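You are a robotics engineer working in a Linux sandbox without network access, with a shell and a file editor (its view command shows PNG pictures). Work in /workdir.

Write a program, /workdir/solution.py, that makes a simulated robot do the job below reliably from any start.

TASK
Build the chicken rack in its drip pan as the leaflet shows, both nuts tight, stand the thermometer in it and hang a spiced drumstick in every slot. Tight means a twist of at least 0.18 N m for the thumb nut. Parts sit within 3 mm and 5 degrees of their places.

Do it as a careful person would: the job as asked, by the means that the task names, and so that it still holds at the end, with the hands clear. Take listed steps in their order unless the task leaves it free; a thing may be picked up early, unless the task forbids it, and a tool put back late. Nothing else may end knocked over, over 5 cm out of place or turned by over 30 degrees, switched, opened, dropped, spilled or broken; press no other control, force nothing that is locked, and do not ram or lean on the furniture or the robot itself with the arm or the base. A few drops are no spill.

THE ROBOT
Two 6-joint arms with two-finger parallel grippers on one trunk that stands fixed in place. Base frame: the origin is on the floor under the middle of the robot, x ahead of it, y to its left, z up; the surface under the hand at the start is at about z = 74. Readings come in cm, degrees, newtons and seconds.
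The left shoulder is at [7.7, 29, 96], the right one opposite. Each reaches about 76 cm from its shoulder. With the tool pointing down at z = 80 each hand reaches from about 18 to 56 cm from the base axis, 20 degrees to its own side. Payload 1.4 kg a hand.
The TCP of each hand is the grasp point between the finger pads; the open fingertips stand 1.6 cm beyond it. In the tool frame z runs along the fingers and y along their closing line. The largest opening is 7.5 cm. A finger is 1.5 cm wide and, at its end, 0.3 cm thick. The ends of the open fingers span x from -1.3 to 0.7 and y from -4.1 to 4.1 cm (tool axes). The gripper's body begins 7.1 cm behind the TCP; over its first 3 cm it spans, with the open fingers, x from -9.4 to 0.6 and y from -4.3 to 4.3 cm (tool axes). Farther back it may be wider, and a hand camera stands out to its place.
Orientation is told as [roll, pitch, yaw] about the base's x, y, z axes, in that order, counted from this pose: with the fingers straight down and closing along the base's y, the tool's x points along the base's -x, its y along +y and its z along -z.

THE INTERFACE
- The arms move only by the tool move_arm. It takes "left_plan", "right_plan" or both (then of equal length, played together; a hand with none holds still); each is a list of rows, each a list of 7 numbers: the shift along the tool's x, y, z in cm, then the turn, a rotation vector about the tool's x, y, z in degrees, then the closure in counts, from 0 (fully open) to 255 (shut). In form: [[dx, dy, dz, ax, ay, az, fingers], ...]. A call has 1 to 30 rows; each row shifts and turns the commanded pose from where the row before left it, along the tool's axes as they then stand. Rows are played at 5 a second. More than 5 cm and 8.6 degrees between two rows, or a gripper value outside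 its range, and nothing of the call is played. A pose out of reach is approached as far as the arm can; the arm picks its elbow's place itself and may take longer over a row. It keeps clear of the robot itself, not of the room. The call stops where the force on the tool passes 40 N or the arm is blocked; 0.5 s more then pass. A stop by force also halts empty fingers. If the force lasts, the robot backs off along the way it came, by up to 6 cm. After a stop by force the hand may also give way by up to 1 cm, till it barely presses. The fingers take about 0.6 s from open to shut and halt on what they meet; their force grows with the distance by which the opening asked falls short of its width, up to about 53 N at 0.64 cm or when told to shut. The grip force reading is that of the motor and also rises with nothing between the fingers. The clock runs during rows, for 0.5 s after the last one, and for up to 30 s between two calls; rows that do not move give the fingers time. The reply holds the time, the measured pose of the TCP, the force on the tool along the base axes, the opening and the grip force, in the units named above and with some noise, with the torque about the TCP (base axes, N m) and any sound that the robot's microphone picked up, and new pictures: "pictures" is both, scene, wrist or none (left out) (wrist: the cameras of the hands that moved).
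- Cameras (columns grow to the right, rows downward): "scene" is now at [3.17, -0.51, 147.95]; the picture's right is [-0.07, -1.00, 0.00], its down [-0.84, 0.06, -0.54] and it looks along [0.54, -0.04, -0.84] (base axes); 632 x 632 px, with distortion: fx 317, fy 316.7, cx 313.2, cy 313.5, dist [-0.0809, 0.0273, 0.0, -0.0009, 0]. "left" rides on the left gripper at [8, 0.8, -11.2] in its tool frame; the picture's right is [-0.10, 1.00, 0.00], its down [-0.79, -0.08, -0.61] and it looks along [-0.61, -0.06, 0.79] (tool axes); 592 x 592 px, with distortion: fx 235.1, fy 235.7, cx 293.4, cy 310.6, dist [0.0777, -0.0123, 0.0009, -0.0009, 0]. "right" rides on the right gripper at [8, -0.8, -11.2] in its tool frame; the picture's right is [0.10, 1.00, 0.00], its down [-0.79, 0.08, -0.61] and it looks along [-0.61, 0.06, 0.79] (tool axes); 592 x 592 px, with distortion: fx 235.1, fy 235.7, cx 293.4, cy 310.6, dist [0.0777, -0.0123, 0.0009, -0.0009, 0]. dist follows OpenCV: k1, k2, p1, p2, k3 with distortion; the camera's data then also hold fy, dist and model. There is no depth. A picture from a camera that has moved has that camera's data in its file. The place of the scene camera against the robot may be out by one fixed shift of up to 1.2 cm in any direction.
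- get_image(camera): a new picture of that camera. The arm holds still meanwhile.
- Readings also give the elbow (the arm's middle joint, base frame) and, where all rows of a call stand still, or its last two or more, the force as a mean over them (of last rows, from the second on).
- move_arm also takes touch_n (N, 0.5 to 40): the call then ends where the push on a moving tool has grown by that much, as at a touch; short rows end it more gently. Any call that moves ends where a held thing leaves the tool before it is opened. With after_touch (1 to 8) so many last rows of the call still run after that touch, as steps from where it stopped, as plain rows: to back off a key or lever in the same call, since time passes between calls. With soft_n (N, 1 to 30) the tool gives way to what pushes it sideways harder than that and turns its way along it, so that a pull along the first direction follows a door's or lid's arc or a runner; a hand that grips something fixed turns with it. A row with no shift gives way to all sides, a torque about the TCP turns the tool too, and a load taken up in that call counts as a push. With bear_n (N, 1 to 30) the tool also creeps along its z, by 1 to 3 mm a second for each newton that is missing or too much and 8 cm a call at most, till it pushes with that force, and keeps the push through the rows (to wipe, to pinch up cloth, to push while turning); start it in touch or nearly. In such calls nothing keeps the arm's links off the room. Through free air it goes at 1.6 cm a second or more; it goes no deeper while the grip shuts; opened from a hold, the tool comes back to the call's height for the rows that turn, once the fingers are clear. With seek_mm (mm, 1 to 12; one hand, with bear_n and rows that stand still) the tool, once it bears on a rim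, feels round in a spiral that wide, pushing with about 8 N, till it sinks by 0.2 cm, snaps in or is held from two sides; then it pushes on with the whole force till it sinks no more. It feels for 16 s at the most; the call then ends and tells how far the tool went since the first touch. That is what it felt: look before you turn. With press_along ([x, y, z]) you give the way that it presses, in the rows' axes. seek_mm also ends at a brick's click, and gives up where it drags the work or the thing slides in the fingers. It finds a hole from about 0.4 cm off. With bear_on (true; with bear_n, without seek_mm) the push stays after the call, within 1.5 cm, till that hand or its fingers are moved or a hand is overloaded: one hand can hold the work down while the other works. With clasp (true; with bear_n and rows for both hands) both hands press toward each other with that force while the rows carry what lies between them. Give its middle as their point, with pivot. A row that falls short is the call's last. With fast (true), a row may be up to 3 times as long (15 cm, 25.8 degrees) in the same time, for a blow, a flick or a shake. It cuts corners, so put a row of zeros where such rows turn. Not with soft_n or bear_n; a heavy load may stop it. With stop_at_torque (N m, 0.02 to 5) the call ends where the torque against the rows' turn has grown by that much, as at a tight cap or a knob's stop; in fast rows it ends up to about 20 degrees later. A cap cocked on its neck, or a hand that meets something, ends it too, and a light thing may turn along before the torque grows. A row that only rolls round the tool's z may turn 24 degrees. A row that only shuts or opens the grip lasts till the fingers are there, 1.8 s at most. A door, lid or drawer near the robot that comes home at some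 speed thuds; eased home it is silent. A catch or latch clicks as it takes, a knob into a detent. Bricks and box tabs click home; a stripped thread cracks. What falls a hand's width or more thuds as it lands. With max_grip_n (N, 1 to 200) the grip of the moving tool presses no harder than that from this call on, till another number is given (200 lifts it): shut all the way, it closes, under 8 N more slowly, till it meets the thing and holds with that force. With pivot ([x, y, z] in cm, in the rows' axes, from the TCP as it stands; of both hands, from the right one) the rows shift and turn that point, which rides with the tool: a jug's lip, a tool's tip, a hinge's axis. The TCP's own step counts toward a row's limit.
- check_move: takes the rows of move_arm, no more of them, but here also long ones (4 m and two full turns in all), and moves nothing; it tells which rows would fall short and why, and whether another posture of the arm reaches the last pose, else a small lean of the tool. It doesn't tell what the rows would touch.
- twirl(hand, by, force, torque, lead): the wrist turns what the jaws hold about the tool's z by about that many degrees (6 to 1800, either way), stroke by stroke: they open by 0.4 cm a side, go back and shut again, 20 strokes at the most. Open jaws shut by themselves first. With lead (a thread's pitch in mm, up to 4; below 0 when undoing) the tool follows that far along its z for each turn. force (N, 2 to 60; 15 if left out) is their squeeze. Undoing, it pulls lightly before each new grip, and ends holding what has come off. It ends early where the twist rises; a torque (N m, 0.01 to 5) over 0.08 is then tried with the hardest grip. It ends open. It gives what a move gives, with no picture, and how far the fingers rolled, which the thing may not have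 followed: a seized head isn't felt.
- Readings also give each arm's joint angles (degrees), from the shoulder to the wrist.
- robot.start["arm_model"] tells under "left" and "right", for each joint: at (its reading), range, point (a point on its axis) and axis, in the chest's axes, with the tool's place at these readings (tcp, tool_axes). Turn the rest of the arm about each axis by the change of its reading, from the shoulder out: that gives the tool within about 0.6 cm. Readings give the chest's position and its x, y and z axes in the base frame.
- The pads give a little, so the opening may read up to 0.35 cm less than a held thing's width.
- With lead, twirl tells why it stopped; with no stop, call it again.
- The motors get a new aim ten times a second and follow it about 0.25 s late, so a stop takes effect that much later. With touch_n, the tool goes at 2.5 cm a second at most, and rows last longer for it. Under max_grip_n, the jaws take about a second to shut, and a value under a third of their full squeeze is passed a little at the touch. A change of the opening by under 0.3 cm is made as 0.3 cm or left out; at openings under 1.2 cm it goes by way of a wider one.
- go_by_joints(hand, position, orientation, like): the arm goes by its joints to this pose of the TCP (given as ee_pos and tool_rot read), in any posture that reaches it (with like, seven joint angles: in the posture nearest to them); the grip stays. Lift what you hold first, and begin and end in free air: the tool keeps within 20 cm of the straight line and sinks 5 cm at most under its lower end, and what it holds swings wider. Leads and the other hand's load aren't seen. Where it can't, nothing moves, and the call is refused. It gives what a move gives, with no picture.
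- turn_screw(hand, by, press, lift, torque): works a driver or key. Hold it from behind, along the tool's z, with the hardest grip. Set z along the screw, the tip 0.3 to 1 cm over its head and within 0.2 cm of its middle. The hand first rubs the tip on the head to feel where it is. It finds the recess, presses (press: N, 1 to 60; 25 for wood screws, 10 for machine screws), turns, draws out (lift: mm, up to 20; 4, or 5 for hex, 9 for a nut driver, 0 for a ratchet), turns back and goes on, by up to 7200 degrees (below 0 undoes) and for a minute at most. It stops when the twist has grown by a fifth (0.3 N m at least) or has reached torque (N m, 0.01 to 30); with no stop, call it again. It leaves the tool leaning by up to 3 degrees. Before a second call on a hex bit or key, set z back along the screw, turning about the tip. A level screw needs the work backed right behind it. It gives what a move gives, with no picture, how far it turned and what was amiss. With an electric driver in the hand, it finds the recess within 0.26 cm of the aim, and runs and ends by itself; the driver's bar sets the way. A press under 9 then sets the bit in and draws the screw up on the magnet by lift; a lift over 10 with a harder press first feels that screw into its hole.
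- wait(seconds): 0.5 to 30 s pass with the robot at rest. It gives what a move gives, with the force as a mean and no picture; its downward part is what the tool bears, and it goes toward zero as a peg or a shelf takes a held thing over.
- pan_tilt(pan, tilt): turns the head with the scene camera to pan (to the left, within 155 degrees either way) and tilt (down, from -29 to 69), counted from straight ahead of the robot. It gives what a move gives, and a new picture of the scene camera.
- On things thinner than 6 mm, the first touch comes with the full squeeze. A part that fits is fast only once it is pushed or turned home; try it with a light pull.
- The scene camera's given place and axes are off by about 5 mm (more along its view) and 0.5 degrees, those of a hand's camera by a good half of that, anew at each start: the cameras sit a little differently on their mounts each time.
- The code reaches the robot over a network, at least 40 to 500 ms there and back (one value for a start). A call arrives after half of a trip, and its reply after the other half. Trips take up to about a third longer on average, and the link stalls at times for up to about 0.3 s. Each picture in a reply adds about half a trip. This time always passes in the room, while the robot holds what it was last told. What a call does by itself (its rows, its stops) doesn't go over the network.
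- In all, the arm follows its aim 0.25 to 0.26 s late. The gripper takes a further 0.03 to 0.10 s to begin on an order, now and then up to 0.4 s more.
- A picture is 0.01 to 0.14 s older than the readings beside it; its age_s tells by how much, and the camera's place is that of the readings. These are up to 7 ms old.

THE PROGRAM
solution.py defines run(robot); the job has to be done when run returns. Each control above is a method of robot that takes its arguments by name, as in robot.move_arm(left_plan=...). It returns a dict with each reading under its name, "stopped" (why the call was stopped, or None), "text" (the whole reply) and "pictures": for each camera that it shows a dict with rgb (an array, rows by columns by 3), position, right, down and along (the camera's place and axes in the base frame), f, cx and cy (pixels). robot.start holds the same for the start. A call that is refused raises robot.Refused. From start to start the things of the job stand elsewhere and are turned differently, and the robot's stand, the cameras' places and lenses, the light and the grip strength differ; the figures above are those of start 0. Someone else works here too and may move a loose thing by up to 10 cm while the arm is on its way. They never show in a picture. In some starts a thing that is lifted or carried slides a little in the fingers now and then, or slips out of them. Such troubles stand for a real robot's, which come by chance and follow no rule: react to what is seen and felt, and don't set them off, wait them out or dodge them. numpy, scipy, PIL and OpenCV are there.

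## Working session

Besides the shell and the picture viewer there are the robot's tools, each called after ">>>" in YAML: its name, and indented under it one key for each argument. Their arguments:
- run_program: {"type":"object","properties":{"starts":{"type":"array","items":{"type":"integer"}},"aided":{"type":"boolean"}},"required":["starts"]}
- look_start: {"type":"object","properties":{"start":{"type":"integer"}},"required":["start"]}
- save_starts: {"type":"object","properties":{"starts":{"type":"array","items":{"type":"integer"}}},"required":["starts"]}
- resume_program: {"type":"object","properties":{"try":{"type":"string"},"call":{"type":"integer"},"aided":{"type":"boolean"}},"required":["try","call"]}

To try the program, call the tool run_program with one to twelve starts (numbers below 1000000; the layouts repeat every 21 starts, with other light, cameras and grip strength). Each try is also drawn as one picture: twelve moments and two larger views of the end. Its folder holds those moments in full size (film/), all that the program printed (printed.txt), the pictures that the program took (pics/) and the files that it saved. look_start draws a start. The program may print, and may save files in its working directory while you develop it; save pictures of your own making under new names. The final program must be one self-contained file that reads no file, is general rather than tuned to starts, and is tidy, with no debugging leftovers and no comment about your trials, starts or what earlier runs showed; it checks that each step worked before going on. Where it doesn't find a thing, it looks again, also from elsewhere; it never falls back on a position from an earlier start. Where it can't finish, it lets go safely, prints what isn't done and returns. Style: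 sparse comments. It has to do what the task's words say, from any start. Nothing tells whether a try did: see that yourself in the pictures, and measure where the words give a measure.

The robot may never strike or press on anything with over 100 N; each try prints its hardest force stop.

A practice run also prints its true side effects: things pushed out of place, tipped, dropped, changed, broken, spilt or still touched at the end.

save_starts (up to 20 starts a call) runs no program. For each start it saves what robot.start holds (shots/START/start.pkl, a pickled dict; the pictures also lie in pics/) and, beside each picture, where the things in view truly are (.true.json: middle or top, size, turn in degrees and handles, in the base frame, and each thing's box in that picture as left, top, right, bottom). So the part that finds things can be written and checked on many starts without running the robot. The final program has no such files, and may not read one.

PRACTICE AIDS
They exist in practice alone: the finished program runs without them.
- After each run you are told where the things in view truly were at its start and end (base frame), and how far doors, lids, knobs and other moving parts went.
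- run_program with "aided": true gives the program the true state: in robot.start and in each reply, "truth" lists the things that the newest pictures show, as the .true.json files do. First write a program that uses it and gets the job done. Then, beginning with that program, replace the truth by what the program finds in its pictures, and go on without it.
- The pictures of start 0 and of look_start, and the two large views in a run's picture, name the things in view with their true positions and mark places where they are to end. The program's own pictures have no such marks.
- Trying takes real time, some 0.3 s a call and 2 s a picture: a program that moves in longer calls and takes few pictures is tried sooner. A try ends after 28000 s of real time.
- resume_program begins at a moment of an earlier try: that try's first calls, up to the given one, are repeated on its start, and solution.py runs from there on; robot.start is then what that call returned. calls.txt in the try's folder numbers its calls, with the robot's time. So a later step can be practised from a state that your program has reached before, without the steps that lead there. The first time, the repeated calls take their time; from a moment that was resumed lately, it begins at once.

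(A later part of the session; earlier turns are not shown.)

```bash
cd /workdir && cat src/j_look.py src/k_carry.py
```

```text
# ---------------------------------------------------------------- looking

PARK = np.array([-50, -10, 100, 70, 90, 0.0])
LIKELY = {'table': 0.1, 'block': 0.25, 'nut': 0.4, 'thermometer': 0.5}
APART = {'board': 20, 'nut': 2.5, 'drumstick': 3}


class Observer:
    def __init__(self, robot):
        self.robot = robot
        self.world = World(robot.start)
        self.arms = {h: Arm(robot, self.world, h) for h in HANDS}
        self.pan = self.world.one('pan')
        self.views = collections.deque(maxlen=5)

    def picture(self, camera):
        self.views.append(self.world.view(camera, self.robot.get_image(camera=camera)['pictures'][camera]))
        return self.views[-1]

    def look(self, cameras, *things):
        return self.world.follow([self.picture(camera) for camera in cameras], things)

    def confirm(self, cameras, *things):
        for _ in range(2):
            seen = self.look(cameras, *things)
            missing = [t for t in things if seen.get(t, 1) < SEEN]
            if not missing:
                return
        for t in missing:
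            t.lost = True
        raise Trouble('the %s is not where it was' % missing[0].kind)

    def park(self, arm):
        if norm((arm.q - PARK) * LEVER) > 5:
            arm.travel(PARK)

    def free_arm(self, point):
        return min(self.arms.values(), key=lambda arm: norm(point - shoulder(arm.hand)) + 99 * bool(arm.load))

    def face(self, arm, points, near, far, lowest=35, unlike=None):
        """Brings a hand's camera to where it sees the points, if possible not along a given direction."""
        world, rng, n = self.world, self.world.rng, 6000
        points = np.reshape(points, (-1, 3))
        A = Rz(rng.uniform(0, 360, n)) @ Ry(rng.uniform(90 + lowest, 175, n)) @ Rz(rng.uniform(0, 360, n))
        distance, aside = rng.uniform(near, far, n), rng.uniform(-25, 25, n)
        eyes = points.mean(0) - distance[:, None] * A[:, :, 2]
        T = np.tile(np.eye(4), (n, 1, 1))
        T[:, :3, :3] = A @ Rx(aside) @ Ry(rng.uniform(5, 25, n))
        T[:, :3, 3] = eyes - T[:, :3, :3] @ world.mount[arm.hand][:3, 3]
        Q = arm.solve(T)
        cost = 2 * distance / near + strain(Q) + np.linalg.norm((Q - arm.q) * LEVER, axis=1) / 60 + abs(aside) / 80
        if unlike is not None:
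            cost += 2.5 * (A[:, :, 2] @ unit(unlike)) ** 2
        best = [i for i in np.argsort(cost) if spare(Q[i]).min() > 2][:400]
        options = []
        for i in np.array(best)[arm.clearance(Q[best], load=arm.load, apart=4.5) > 2.5][:90] if best else ():
            there = copy.copy(world)
            there.q = {**world.q, arm.hand: Q[i] - world.joint_error(arm.hand, Q[i])}
            lost = there.hidden(arm.hand, eyes[i], points + 2.2 * unit(eyes[i] - points))
            lost |= there.behind_robot(arm.hand, eyes[i], points)
            seen = apply(inv(T[i] @ world.mount[arm.hand]), points)
            options.append((cost[i] + 8 * (lost | (abs(seen[:, :2]).max(1) > 1.05 * seen[:, 2])).mean(), i))
        if options:
            arm.travel(Q[min(options)[1]])
        elif far < 60:
            self.face(arm, points, near + 5, far + 20, min(lowest, 20), unlike)
        else:
            raise Trouble('there is no place to look from')

    def accept(self, things, found, least):
        """Gives the best poses that were found to things of one kind that are still missing."""
        world, kind = self.world, things[0].kind
        for score, T in found:
            missing = [t for t in things if not t.known]
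            apart = [norm(T[:3, 3] - world.pose(t)[:3, 3]) for t in world.all(kind) if t.known]
            if missing and score > least and min(apart, default=99) > APART.get(kind, 4):
                world.put(missing[0], T @ pose(R=Rz(180 * (kind == 'pan' and T[0, 0] < 0))), lying(1.0, 4))

    def scan(self, views, kind, centre=(55, 0), radius=65):
        things = self.world.all(kind)
        self.accept(things, find(self.world, views, things[0], centre, radius, count=6 + len(things)), LIKELY.get(kind, 0.45))

    def survey(self):
        world, left, right = self.world, *self.arms.values()
        for arm in self.arms.values():
            arm.travel(np.r_[min(arm.q[0], 25), PARK[1:]])
            self.park(arm)
        for t in world.things:
            t.known = False
        view = world.view('scene', self.robot.pan_tilt(pan=-4, tilt=60)['pictures']['scene'])
        for kind in ('leaflet', 'board', 'drumstick', 'pan'):
            self.scan([view], kind, radius=40)
        if not self.pan.known:
            raise Trouble('the pan is not in sight')
        self.scan([view], 'table', self.pan.local[:3, 3] + 14 * X, 13)
        for kind in ('rail', 'brace', 'upright'):
            self.scan([view], kind)
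        world.see(view, search=False)
        for x, y in ((20, 42), (25, 30), (18, 0)):
            self.face(left, self.on_top(x, y), 28, 40, 50)
            self.look(['left'])
        self.park(left)
        self.views.append(view)
        for x, y in ((15, -5), (10, -38), (28, -42), (42, -35)):
            self.face(right, self.on_top(x, y), 28, 45, 40)
            self.look(['right'])
        for kind in ('block', 'thermometer', 'nut'):
            self.scan(self.views, kind)
        world.see(self.views[-1], search=False)

    def on_top(self, x, y):
        """A point over the table, counted from the middle of its near edge."""
        return self.world.one('table').local[:3, 3] + [x - TABLE_HALF[0], y, 2]

    def inspect(self, thing):
        """Looks at a thing closely from two sides; tells whether it is there."""
        world, along = self.world, None
        for _ in range(2):
            middle = apply(world.pose(thing), (thing.shape.low + thing.shape.high) / 2)
            arm = self.free_arm(middle)
            self.face(arm, middle, 18 + 0.5 * thing.shape.extent, 40, 40, along)
            along = middle - world.camera(arm.hand)[0][:3, 3]
            if self.look([arm.hand], *[self.pan] * (thing.parent is self.pan), thing).get(thing, 0) < SEEN + 0.1:
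                return False
        return True

    def seek(self, thing):
        """Looks for a thing about where it was last, and then all over the table."""
        world = self.world
        if thing.known and thing.parent is self.pan:
            world.unsettle(thing, 0.15)
            if self.inspect(thing):
                thing.lost = False
                return
        last = world.pose(thing)[:3, 3] * [1, 1, 0] + (TABLE + 2) * Z if thing.known else self.on_top(20, -40)
        everywhere = sorted((self.on_top(x, y) for x in (12, 36) for y in (-38, -13, 13, 38)), key=lambda p: norm(p - last))
        places = [(last, 15)] * thing.known + [(p, 21) for p in everywhere]
        thing.known = thing.lost = thing.done = False
        for centre, radius in places:
            arm, along = self.free_arm(centre), None
            if not self.arms[arm.other].load:
                self.park(self.arms[arm.other])
            for _ in range(2):
                self.face(arm, centre, 26, 42, 45, along)
                self.look([arm.hand])
                along = centre - world.camera(arm.hand)[0][:3, 3]
            self.picture('scene')
            for guess in find(world, list(self.views)[-3:], thing, centre, radius, True)[:3]:
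                self.accept([thing], [guess], 0.7 * LIKELY.get(thing.kind, 0.45))
                if thing.known and self.inspect(thing):
                    return
                thing.known = False
        raise Trouble('the %s cannot be found' % thing.kind)


# ---------------------------------------------------------------- taking and putting down

LIFT = 3.5
STALK = {'drumstick': SHANK, 'thermometer': -3}
SQUEEZE = {'drumstick': 18, 'thermometer': 30, 'nut': 30, 'pan': 40}
Hop = collections.namedtuple('Hop', 'cost thing arm grip take give way')


def cheapest(hops):
    return min(hops, key=lambda hop: hop.cost, default=None)


def from_above(T):
    return [shifted(T, LIFT * Z), T]


class Carrier(Observer):
    hop = None

    def options(self, thing, way, slack, keys=None):
        grips = GRIPS[thing.kind]
        return {(arm, i): reach for arm in self.arms.values() for i, reach in reaches(
            arm, thing, way, slack, {i: g for i, g in enumerate(grips) if keys is None or (arm, i) in keys}).items()}

    def pickups(self, thing):
        """The ways to take a thing; the stalk of a far one may be met askew, as the closing fingers turn it."""
        T = self.world.pose(thing)
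        found = self.options(thing, from_above(T), 1.6) or self.options(thing, from_above(T), 0.9)
        if thing.kind in STALK and len(found) < 8:
            point = STALK[thing.kind] * Z
            keys = {(arm, i) for arm in self.arms.values() for i, grip in enumerate(GRIPS[thing.kind])
                    if norm(apply(grip.pose, PAD) - point) < 0.5}
            for skew in (15, -15, 30, -30, 45, -45):
                turned = pose(apply(T, point), Rz(skew) @ T[:3, :3]) @ pose(-point)
                for key, reach in self.options(thing, from_above(turned), 1.6 + abs(skew) / 15, keys).items():
                    reach = reach._replace(cost=reach.cost + abs(skew) / 25, spin=inv(T) @ turned @ reach.spin)
                    found[key] = min(reach, found.get(key, reach), key=lambda r: r.cost)
        return found

    @staticmethod
    def hops(thing, starts, ends, way):
        grips = GRIPS[thing.kind]
        return [Hop(take.cost + ends[arm, i].cost + grips[i].cost, thing, arm, grips[i], take, ends[arm, i], way)
                for (arm, i), take in starts.items() if (arm, i) in ends]

    def detour(self, thing, starts, ends):
        """A hop to a free place; if possible, one from which the next hop reaches the end."""
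        T = self.world.pose(thing)
        rests = KINDS[thing.kind][2]
        rests = [rests[0], max(rests, key=lambda rest: rest[2, :3] @ T[2, :3])]
        found, good = [], 0
        for place in itertools.islice(resting_places(self.world, thing, rests), 150 * bool(starts)):
            way = from_above(place)
            onward = cheapest(self.hops(thing, self.options(thing, way, 1.6, ends), ends, way))
            hop = (onward or not found) and cheapest(self.hops(thing, starts, self.options(thing, way, 1.0, starts), way))
            if hop:
                cost = max(hop.cost, onward.cost) + 0.5 * onward.cost if onward else 99
                found.append(hop._replace(cost=cost + 1 + norm(gap(T, place)[:3]) / 40))
                good += bool(onward)
            if good == 8:
                break
        return found

    def plan(self, things, way):
        """The best first hop toward the end of the way, for any one of the things."""
        ends = self.options(things[0], way, 1.0)
        if not ends:
            raise Trouble('the place of the %s is out of reach' % things[0].kind)
        starts = {t: self.pickups(t) for t in things}
        hops = [hop for t in things for hop in self.hops(t, starts[t], ends, way)]
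        for t in sorted(things, key=lambda t: -len(starts[t])):
            if not hops or cheapest(hops).cost > 9:
                hops += self.detour(t, starts[t], ends)
        if not hops:
            raise Trouble('there is no grip on the %s' % things[0].kind)
        return cheapest(hops)

    def replan(self, way):
        """The hop along that way with the grip as it is now, if there is one."""
        hop = self.hop
        give = reaches(hop.arm, hop.thing, way, 1.0, {0: hop.grip._replace(pose=inv(hop.thing.local))}).get(0)
        if give:
            self.world.respin(hop.thing, inv(give.spin))
            self.hop = hop._replace(give=give, way=way)
        return give

    def aim(self, T):
        return T @ inv(self.hop.thing.local)

    def miss(self, T, tip=(0, 0, 0)):
        return gap(T, self.world.pose(self.hop.thing), tip)

    def take(self, hop):
        world, arm, thing = self.world, hop.arm, hop.thing

        def target(back):
            return shifted(world.pose(thing) @ hop.take.spin @ hop.grip.pose, back * hop.take.away)

        self.park(self.arms[arm.other])
        arm.jaws(hop.take.opening)
        arm.travel(arm.solve(target(BACK)))
        self.confirm([arm.hand], thing)
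        arm.glide(target(2.2))
        self.confirm([arm.hand], thing)
        arm.settle(target(2.2), PAD, (0.25, 0.25, 0.4, 2, 2, 2))
        arm.glide(target(0))
        self.confirm([arm.hand], thing)
        arm.settle(target(0), PAD, (0.12, 0.12, 0.12, 1, 1, 1))
        if norm(gap(target(0), arm.tool, PAD)[:3]) > 0.7:
            raise Trouble('the hand does not get to the %s' % thing.kind)
        arm.jaws(0, SQUEEZE.get(thing.kind, 200))
        if not -0.55 < arm.width - hop.grip.width < 0.3 + (thing.kind == 'drumstick'):
            thing.lost = True
            arm.jaws(hop.take.opening)
            raise Trouble('the fingers missed the %s' % thing.kind)
        skew = min(angle(hop.take.spin[:3, 2], Z), 50) / 8 * (thing.kind in STALK)
        world.hand_over(thing, arm.hand)
        world.respin(thing, hop.take.spin @ inv(hop.give.spin))
        world.loosen(thing, np.array([0.04, 0.15, 0.04, 1, 0.5, 1]) * (1 + skew), arm.tool[:3, :3], apply(arm.tool, PAD))
        middle = apply(hop.give.spin @ hop.grip.pose, PAD)
        world.assume(thing, lambda T: apply(T, middle)[1:2], [0.04])
        arm.expect(MASS[thing.kind])
        self.hop = hop

    def let_go(self, parent=None):
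        hop, arm = self.hop, self.hop.arm
        arm.press(0 * Z)
        self.world.hand_over(hop.thing, parent)
        self.hop = None
        arm.jaws(max(hop.give.opening, arm.width + 0.9))
        arm.glide(shifted(arm.tool, BACK * hop.give.away))

    def set_down(self):
        world, arm, thing, (above, place) = self.world, self.hop.arm, self.hop.thing, self.hop.way
        arm.travel(arm.solve(self.aim(above)))
        self.look([arm.hand], thing)
        arm.glide(self.aim(shifted(place, 0.4 * Z)))
        arm.dip(self.miss(place)[2] + 0.15, thing.local[:3, 3])
        self.let_go()
        world.put(thing, shifted(place, gap(place, thing.local)[:3] * [1, 1, 0]), lying(0.3, 3))
        self.confirm([arm.hand], thing)

    def discard(self):
        """Sets down what is in the hand at any free place."""
        thing = self.hop.thing
        here = self.world.pose(thing)
        for rests in (KINDS[thing.kind][2][:1], KINDS[thing.kind][2]):
            places = list(itertools.islice(resting_places(self.world, thing, rests), 150))
            if any(self.replan(from_above(T)) for T in sorted(places, key=lambda T: norm(gap(here, T)[:3]))):
                return self.set_down()
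        raise Trouble('there is no place for the %s' % thing.kind)

    def candidates(self, kind, goal):
        """The loose things for a place: one that is in it already, else those on its side of the pan, else all."""
        world = self.world
        loose = [t for t in world.all(kind) if not t.done]
        if not any(t.known for t in loose):
            self.seek(loose[0])
        loose, across = [t for t in loose if t.known], inv(world.pose(self.pan))[1]
        return ([t for t in loose if norm(gap(world.pose(t), goal)[:3]) < 3]
                or [t for t in loose if (across @ goal)[3] * np.sign(across @ world.pose(t))[3] > 2] or loose)

    def bring(self, kind, way):
        """Brings a loose thing of that kind to the start of a way, changing the grip on the table where needed."""
        for _ in range(5):
            if self.hop and not (self.hop.thing.kind == kind and self.replan(way())):
                self.discard()
            if not self.hop:
                stations = way()
                hop = self.plan(self.candidates(kind, stations[-1]), stations)
                self.take(hop)
                hop.arm.glide(shifted(hop.arm.tool, (LIFT if norm(self.miss(stations[-1])[:3]) > 3 else 1.5) * Z))
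                taken = hop.thing.local
                self.confirm([hop.arm.hand], hop.thing)
                if norm(gap(taken, hop.thing.local) / np.repeat([1, 12], 3)) > 0.6 and not self.replan(hop.way):
                    continue
                if hop.way is not stations:
                    self.set_down()
                    continue
            arm = self.hop.arm
            if norm(self.miss(way()[-2])[:3]) > 2.5:
                arm.travel(arm.solve(self.aim(way()[0])))
            return arm
        raise Trouble('no grip on the %s leads to its place' % kind)

    def withdraw(self, arm):
        """Takes the hand out of a tight spot."""
        if arm.load:
            way = self.hop.way
            distances = [norm(self.miss(T)[:3]) for T in way]
            if min(distances) < 3:
                for T in way[:max(1, np.argmin(distances))][::-1]:
                    arm.glide(self.aim(T), push=0 * Z)
        elif arm.clearance([arm.q])[0] < 1.5:
            if arm.closure == 255:
                arm.jaws(arm.width + 1.2)
            goals = np.array([shifted(arm.tool, 3 * unit(share * Z - (1 - share) * arm.tool[:3, 2])) for share in (0, 0.5, 1)])
            Q = arm.solve(goals)
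            arm.glide(goals[np.argmax(arm.clearance(Q) + np.minimum(spare(Q).min(1), 0))], push=0 * Z)

    def recover(self, dropped):
        """After trouble: frees the hands, and finds what has fallen or been moved."""
        world = self.world
        if self.hop:
            arm, thing, width = self.hop.arm, self.hop.thing, self.hop.grip.width
            with contextlib.suppress(Dropped):
                arm.play([], 2)
            empty = arm.width < min(width - 0.6, 0.25) or width < 0.6 and (dropped or thing.lost)
            if empty or arm.closure < 255 or thing is self.pan:
                placed = thing is not self.pan and norm(gap(world.pose(self.pan), world.pose(thing))[:2] / (16, 8)) < 1
                world.hand_over(thing, self.pan if placed else None)
                thing.lost, self.hop = True, None
        for arm in self.arms.values():
            arm.mishaps.append(arm.q)
            with contextlib.suppress(Trouble):
                self.withdraw(arm)
        if self.hop and self.hop.thing.lost:
            thing, thing.lost = self.hop.thing, False
            tries = [0.5, 1, 1.5, 2] * 6
            if world.follow([self.picture(self.hop.arm.hand)], [thing], tries).get(thing, 1) < SEEN + 0.1:
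                self.discard()
        for thing in world.things:
            if thing.lost:
                self.seek(thing)
```

```bash
cd /workdir && cat src/g_find.py src/c_parts.py
```

```text
# ---------------------------------------------------------------- finding things

# For each kind: its colour, the turn after which it looks the same, and the ways in which it can lie.
KINDS = {
    'table': (None, 0, [pose()]),
    'leaflet': ('grey', 60, [pose()]),
    'board': ('laden', 180, [pose()]),
    'drumstick': ('orange', 360, [pose(1.9 * Z, Rx(96))]),
    'pan': ('grey', 180, [pose()]),
    'rail': ('grey', 180, [pose()]),
    'brace': ('grey', 180, [pose(0.6 * Z)]),
    'upright': ('grey', 180, [pose(), pose(1.4 * Z, Ry(91.3)), pose(1.4 * Z, Ry(-91.3))]),
    'block': ('pine', 90, [pose()]),
    'thermometer': ('grey', 360, [pose(1.8 * Z, Rx(90)), pose(1.1 * Z, Rx(77)), pose(4.15 * Z, Rx(180))]),
    'nut': ('black', 0, [pose(), pose(1.8 * Z, Rx(180))]),
}
ALIKE = {'grey': ('grey', 'laden', 'orange', 'black'), 'black': ('black', 'grey'), 'orange': ('orange',),
         'laden': ('laden',), 'pine': ('laden', 'orange', 'grey')}


class Template:
    """Points on, just inside and just outside the outline of a shape in one picture."""

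    def __init__(self, shape, T, view, C, count):
        self.view, self.to_camera, self.origin = view, inv(C), T[:3, 3]
        eye = apply(inv(T), C[:3, 3])
        E = shape.outline(eye)
        total = np.cumsum(np.linalg.norm(E[:, 3:6], axis=1))
        E = E[np.searchsorted(total, (np.arange(count) + 0.5) / count * total[-1])]
        P = E[:, :3]
        across = unit(np.cross(E[:, 3:6], eye - P))
        across *= np.where((across * E[:, 6:9]).sum(1) < 0, -1, 1)[:, None]
        middles = (P + np.roll(P, count // 3, 0))[::2] / 2
        probes = np.r_[P + 0.6 * across, P - 1.0 * across, P - 0.5 * across, middles]
        on = np.split(shape.hides(eye, 3 * probes - 2 * eye), [count, 2 * count, 3 * count])
        inner = P - np.select(on[1:3], [0.5, 0.3], 0.16)[:, None] * across
        self.inner, self.outer = apply(T, np.r_[inner[~on[0]], middles[on[3]]]), apply(T, probes[:count][~on[0]])
        seen = ~shape.hides(eye, P)
        self.edges = apply(T, P[seen])
        uv, along, outward = (view.project(apply(inv(C) @ T, P + d)) for d in (0, E[:, 3:6], 0.1 * across))
        normal = unit((along - uv)[:, ::-1] * [1, -1])
        self.weights = field_weights(normal * np.sign((normal * (outward - uv)).sum(1))[:, None], E[:, 9])[seen]

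    def trim(self, world, thing):
        """Drops the points that are out of sight; gives the share that is left."""
        P = np.r_[self.inner, self.outer, self.edges]
        seen = self.view.inside(apply(self.to_camera, P))
        seen &= ~world.hidden(self.view.camera, inv(self.to_camera)[:3, 3], np.maximum(P, [-999, -999, TABLE + 0.7]), thing)
        a, b, c = np.split(seen, [len(self.inner), len(P) - len(self.edges)])
        self.inner, self.outer, self.edges, self.weights = self.inner[a], self.outer[b], self.edges[c], self.weights[c]
        return min(a.mean(), b.mean(), c.mean())

    def read(self, image, points, moves):
        """The picture's values at the points, for each move (x, y, turn) of the shape."""
        c, s = np.cos(np.radians(moves[:, 2:])), np.sin(np.radians(moves[:, 2:]))
        x, y, z = (points - self.origin).T
        P = np.stack([c * x - s * y + moves[:, :1], s * x + c * y + moves[:, 1:2], z + 0 * c], -1)
        return self.view.at(image, self.view.project(apply(self.to_camera, P + self.origin).astype(np.float32)))

    def contrast(self, image, moves):
        return self.read(image, self.inner, moves).mean(1) - self.read(image, self.outer, moves).mean(1)

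    def sharpness(self, blur, moves):
        return (self.read(self.view.edge_field(blur), self.edges, moves) * self.weights).sum(2).mean(1)


def ground(world, P):
    """The height of the table, a board or the pan's floor under each point."""
    height = np.full(len(P), TABLE)
    for t in world.all('board') + world.all('pan'):
        if t.known:
            over = t.shape.distance(apply(inv(world.pose(t)), P) * [1, 1, 0] + 0.15 * Z) < 0
            height[over] = TABLE + (BOARD if t.kind == 'board' else FLOOR)
    return height


def on_table(world, P, inset=0.0):
    table = world.one('table')
    return (abs(apply(inv(table.local), P))[:, :2] < np.array(TABLE_HALF) - inset).all(1) | (not table.known)


def spots(world, centre, radius, step):
    line = np.arange(-radius, radius + 0.1, step)
    P = np.stack(np.meshgrid(line, line, [0]), -1).reshape(-1, 3)
    P = P[np.linalg.norm(P, axis=1) <= radius] + [*centre[:2], TABLE]
    return P[on_table(world, P)]


class Finder:
    """Searches one picture for a thing that lies on the table."""

    def __init__(self, world, view, thing):
        self.world, self.view, self.thing = world.then(view), view, thing
        self.camera = self.world.camera(view.camera)[0]
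        self.colour, self.period, self.rests = KINDS[thing.kind]
        self.step, self.turn = 1.0 if thing.shape.extent > 17 else 0.6, min(20, 90 / thing.shape.extent)
        self.image = self.unexplained() if self.colour else None

    def unexplained(self):
        """The map of the thing's colour, toned down where the robot or another thing accounts for it."""
        world, view = self.world, self.view
        mask = np.zeros(view.rgb.shape[:2], np.uint8)
        bodies = [(t.shape.solids[self.colour == 'black' and t.kind == 'pan':], world.pose(t)) for t in world.things
                  if t.known and t is not self.thing and (t.kind == 'leaflet' or KINDS[t.kind][0] in ALIKE[self.colour])]
        bodies += [(gripper_shape(round(world.width[h], 1)).solids, world.pose(h)) for h in HANDS]
        for solids, T in bodies + [(STAND.solids, pose())]:
            for *_, corners in solids:
                t = np.linspace(0, 1, 9 if np.ptp(corners) > 20 else 1)[:, None, None, None]
                P = apply(inv(self.camera) @ T, (corners + t * (corners[:8, None] - corners)).reshape(-1, 3))
                P = P[P[:, 2] > 0.5 * abs(P[:, :2]).max(1)]
                if len(P):
                    hull = cv2.convexHull(view.project(P).round().astype(np.int32))
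                    cv2.fillConvexPoly(mask, hull, 1)
                    cv2.polylines(mask, [hull], True, 1, 2)
        return np.where(mask, 0.2 * view.colour(self.colour), view.colour(self.colour))

    def guesses(self, grid, fallen, by_edges):
        """Rough poses with their scores."""
        grid, found = grid[self.view.inside(apply(inv(self.camera), grid), -20)], []
        for rest in self.rests[:None if fallen else 1] if len(grid) else ():
            for yaw in np.arange(-self.period / 2, self.period / 2 + 0.1, self.turn):
                T = pose(grid.mean(0), Rz(yaw)) @ rest
                template = Template(self.thing.shape, T, self.view, self.camera, 48)
                moves = grid - grid.mean(0)
                if by_edges:
                    scores = template.sharpness(2.5, moves)
                else:
                    moves = moves[template.read(self.image, template.inner[-2:], moves).max(1) > 0.15]
                    moves = moves[template.read(self.image, template.inner[::7], moves).mean(1) > 0.3]
                    scores = template.contrast(self.image, moves) + template.sharpness(2.5, moves)
                for _ in range(12 if len(moves) else 0):
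                    best = scores.argmax()
                    found.append((scores[best], shifted(T, moves[best])))
                    scores[np.linalg.norm(moves - moves[best], axis=1) < 2] = -1
        return found


def distinct(found, count):
    picked = []
    for score, T in sorted(found, key=lambda f: -f[0]):
        if score > 0 and len(picked) < count and all(norm(gap(T, U) * np.repeat([1, 0.05], 3)) > 2 for _, U in picked):
            picked.append((score, T))
    return picked


def find(world, views, thing, centre, radius, fallen=False, count=8):
    """The likeliest poses of a thing, judged in all the pictures together, with their scores, best first."""
    finders = [Finder(world, view, thing) for view in views]
    first, found = finders[0], []
    grid = spots(world, centre, radius, first.step)
    modes = [True] if first.image is None else [False, True] if fallen and radius < 16 else [False]
    guesses = [g for f in finders for by_edges in modes for g in distinct(f.guesses(grid, fallen, by_edges), count)]
    for _, T in distinct(guesses, 3 * count):
        T = shifted(T, (ground(world, T[None, :3, 3])[0] - TABLE) * Z * bool(MASS.get(thing.kind)))
        judges = []
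        for f in finders:
            template = Template(thing.shape, T, f.view, f.camera, 110)
            pixels = f.view.f[0] / norm(f.camera[:3, 3] - T[:3, 3])
            weight = template.trim(f.world, thing) ** 2 * min(1, pixels * thing.shape.extent / 20)
            judges += [(f, template, weight, pixels)] * bool(weight > 0.03)
        best, scores = np.zeros(3), np.zeros(1)
        for scale in (0.8, 0.5, 0.25, 0.1) if judges else ():
            moves = best + world.rng.normal(size=(50, 3)) * [first.step, first.step, 0.7 * min(first.turn, first.period)] * scale
            moves[0], scores = best, 0
            for f, template, weight, pixels in judges:
                sharpness = template.sharpness(2.5 if scale * pixels > 2 else 1.2, moves)
                scores += weight * (1.4 * sharpness + 0.6 * (sharpness if f.image is None else template.contrast(f.image, moves)))
            best = moves[scores.argmax()]
        found.append((scores.max() / (sum(j[2] for j in judges) + 0.2),
                      pose(T[:3, 3] + [best[0], best[1], 0], Rz(best[2]) @ T[:3, :3])))
    return distinct(found, 3 * count)


# ---------------------------------------------------------------- the parts

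SPAN = 13.4
FLOOR = 0.4
SEAT = 1.1
FOOT = 1.2
CHEEK = 2.2
SHOULDER = 14.8
STUD_TOP = 16.4
PLATE = 0.3
SLOTS = [4.6 * k for k in range(-2, 3)]
SLOT_END = 2.5
BOARD = 0.8
TABLE_HALF = (35, 52)
KNOB = 4.95
SHANK = 2.9
DRUM_PROFILE = np.array([
    (0, 0), (.73, .12), (1.2, .45), (1.63, 1), (1.87, 1.8), (1.92, 2.8), (1.88, 4), (1.67, 5), (1.32, 6), (.99, 7),
    (.69, 8), (.62, 8.8), (.62, 9.6), (.68, 10.15), (1.02, 10.3), (1.13, 10.6), (1.05, 11), (.7, 11.35), (0, 11.5),
]) - [0, 5.75]


def mirrored(half):
    return half + [(-x, -y) for x, y in half]


def pan_shape():
    s = Shape()
    s.face(mirrored(arc(14.85, 6.85, 1.15, 0, 90) + arc(-14.85, 6.85, 1.15, 90, 180)), 2.0, 1, METAL)
    s.block(-15.8, 15.8, -7.8, 7.8, 0, FLOOR - 0.05)
    for a in (1, -1):
        s.block(a * 15.6, a * 15.9, -7.3, 7.3, 0, 2.03)
        s.block(-15.3, 15.3, a * 7.6, a * 7.9, 0, 2.03)
        for b in (1, -1):
            s.box(a * SPAN - 1.8, a * SPAN + 1.8, b * 5.08, b * 5.44, FLOOR, SEAT, DARK)
            for c in (1, -1):
                s.box(a * SPAN + c * 1.48, a * SPAN + c * 1.82, b * 1.48, b * 5.42, FLOOR, SEAT, DARK)
        s.beads((-14.9, a * 6.9, 1), (14.9, a * 6.9, 1), 16, 1)
        s.beads((a * 14.9, -5, 1), (a * 14.9, 5, 1), 6, 1)
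    inside = s.distance(s.edges[:, :3] + 0.1 * s.edges[:, 6:9] - 0.1 * s.edges[:, 11:12] * Z) < 0
    by_wall = (s.edges[:, 12] == DARK) & (abs(s.edges[:, 0]) > SPAN + 1.75)
    s.edges = s.edges[~inside & ~by_wall]
    return s


def upright_shape():
    s = Shape(0.3)
    s.plate(-1.4, 1.4, -5, 5, 0, FOOT)
    s.plate(-1.1, 1.1, -2, 2, SHOULDER - 0.4, SHOULDER)
    s.corners(rectangle(-0.5, 0.5, -1.1, 1.1), CHEEK, SHOULDER - 0.4, METAL)
    s.block(-0.5, 0.5, -1.1, 1.1, FOOT, SHOULDER - 0.4)
    s.cylinder(0.25, SHOULDER, STUD_TOP, ANY)
    s.beads((0, 0, 15.2), (0, 0, 16.1), 2, 0.3)
    for a in (1, -1):
        for b in (1, -1):
            s.plate(a * 0.5, a * 1.4, b * 0.7, b * 1.1, FOOT, CHEEK, ANY)
        s.beads((a * 0.85, -4.5, 0.6), (a * 0.85, 4.5, 0.6), 9, 0.6)
        s.beads((0, a * 0.6, 2), (0, a * 0.6, 14), 10, 0.6)
        s.beads((a * 0.8, -1.7, 14.6), (a * 0.8, 1.7, 14.6), 3, 0.3)
    return s


def brace_shape():
    s = Shape(0.3, 0.03)
    s.plate(-12.85, 12.85, -0.6, 0.6, -0.6, 0.6)
    s.beads((-12.25, 0, 0), (12.25, 0, 0), 25, 0.6)
    return s


def rail_shape():
    s = Shape(0.3)
    half = arc(14.2, 4.2, 0.8, 0, 90)
    for x in SLOTS[::-1]:
        half += [(x + 1.2, 5), (x + 0.79, 4.3)] + arc(x + 0.3, SLOT_END + 0.5, 0.49, 0, -90)
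        half += arc(x - 0.3, SLOT_END + 0.5, 0.49, -90, -180) + [(x - 0.79, 4.3), (x - 1.2, 5)]
    half += arc(-14.2, 4.2, 0.8, 90, 180)
    ends = [-15] + [x + d for x in SLOTS for d in (-0.85, 0.85)] + [15]
    for x0, x1 in zip(ends[::2], ends[1::2]):
        tooth = rectangle(x0, x1, -4.2, 4.2) + rectangle(x0 + 0.7, x1 - 0.7, -5, 5)
        s.solid([(x, y, z) for x, y in tooth for z in (0, PLATE)])
    s.block(-11, 11, -SLOT_END, SLOT_END, 0, PLATE)
    s.cylinder(1.0, PLATE, 2.0, ANY)
    for z, up in ((PLATE, 1), (0, -1)):
        s.face(mirrored(half), z, up, METAL)
        for a in (1, -1):
            s.ring(a * SPAN, 0.35, z, -1, up, METAL)
    for a in (1, -1):
        s.plate(a * 2, a * 10, -0.4, 0.4, PLATE, 1.7, ANY)
    for y in (-4.8, -2.4, 0, 2.4, 4.8):
        s.beads((-14.8, y, 0.2), (14.8, y, 0.2), 16, 0.2)
    return s


def nut_shape():
    s = Shape(0.25)
    s.cylinder(1.46, 0.72, 1.8, DARK, RIM)
    s.cylinder(0.85, 0, 0.72, ANY)
    s.ring(0, 0.32, 1.8, 1, 1, DARK)
    s.beads((0, 0, 0.6), (0, 0, 0.6), 1, 0.6)
    s.balls = np.vstack([s.balls, np.c_[0.9 * circle(8) + 1.2 * Z, np.full(8, 0.55)]])
    return s


def thermometer_shape():
    s = Shape(0.3)
    s.cylinder(1.8, 2.95, 4.15, METAL, RIM)
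    s.lathe([(0.17, z) for z in np.linspace(-3.7, 2.9, 18)], METAL)
    s.round_solid([(0.15, -4.15), (0.15, 2.95)], 6)
    s.beads((0, 0, -4), (0, 0, 2), 8, 0.17)
    s.balls = np.vstack([s.balls, np.c_[1.2 * circle(8) + 3.55 * Z, np.full(8, 0.6)]])
    return s


def drumstick_shape():
    s = Shape(rough=0.1)
    n = len(DRUM_PROFILE)
    s.lathe(np.c_[tuple(np.interp(np.arange(0, n - 0.9, 0.5), range(n), v) for v in DRUM_PROFILE.T)], ORANGE)
    for part in ([1, 3, 4, 6, 7, 10], [10, 13], [14, 15, 16, 17]):
        s.round_solid(DRUM_PROFILE[part] * [0.9 if len(part) == 2 else 0.97, 1], 8)
    for z, r in ((-3.9, 1.9), (-1.9, 1.9), (0, 1.4), (1.4, 1.0), (2.6, 0.65), (3.7, 0.62)):
        s.beads((0, 0, z), (0, 0, z), 1, r)
    s.balls = np.vstack([s.balls, np.c_[0.65 * circle(6) + 5.0 * Z, np.full(6, 0.5)]])
    return s


def board_shape():
    s = Shape(0.7, 0.04)
    s.plate(-16.75, 16.75, -7, 7, 0, BOARD, BRIGHT)
    return s


def block_shape():
    s = Shape(0.5, 0.03)
    s.face(rectangle(-2.5, 2.5, -2.5, 2.5), 0, -1, ANY, RIM)
    s.corners(rectangle(-2.5, 2.5, -2.5, 2.5), 0, 5.5, ANY)
    s.plate(-2.5, 2.5, -2.5, 2.5, 0, 5.5, BRIGHT)
    return s


def leaflet_shape():
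    s = Shape(1.0, 0.06)
    up, front = Ry(-60) @ X, Ry(-60) @ Z
    a, b = np.array([0, 21, 0.45]), np.array([0, -21, 0.45])
    s.edge(a, b, -up, front, BRIGHT, FACE)
    s.edge(a, a + 30 * up, Y, front, BRIGHT, FACE)
    s.edge(b, b + 30 * up, -Y, front, BRIGHT, FACE)
    s.solid([p + d for p in (a, b) for d in (0 * X, 30 * up, 16 * X)])
    return s


def table_shape():
    """The table top, with the counter that overhangs its far side."""
    s = Shape(1.5, 0.3)
    s.face(rectangle(-35, 35, -52, 52), 0, 1, ANY)
    s.edges = s.edges[(abs(s.edges[:, 0]) < 32) | (abs(s.edges[:, 1]) < 49)]
    s.block(-35, 35, -52, 52, -3, 0)
    s.block(9, 60, -80, 80, 38, 45)
    return s


def stand_shape():
    s = Shape()
    s.block(-15, 15.3, -40.3, 40.3, 70, 91)
    s.block(-4, 3, -4, 4, 90, 135)
    return s


SHAPES = {'pan': pan_shape(), 'upright': upright_shape(), 'brace': brace_shape(), 'rail': rail_shape(),
          'nut': nut_shape(), 'thermometer': thermometer_shape(), 'drumstick': drumstick_shape(),
          'board': board_shape(), 'block': block_shape(), 'leaflet': leaflet_shape(), 'table': table_shape()}
STAND = stand_shape()
```

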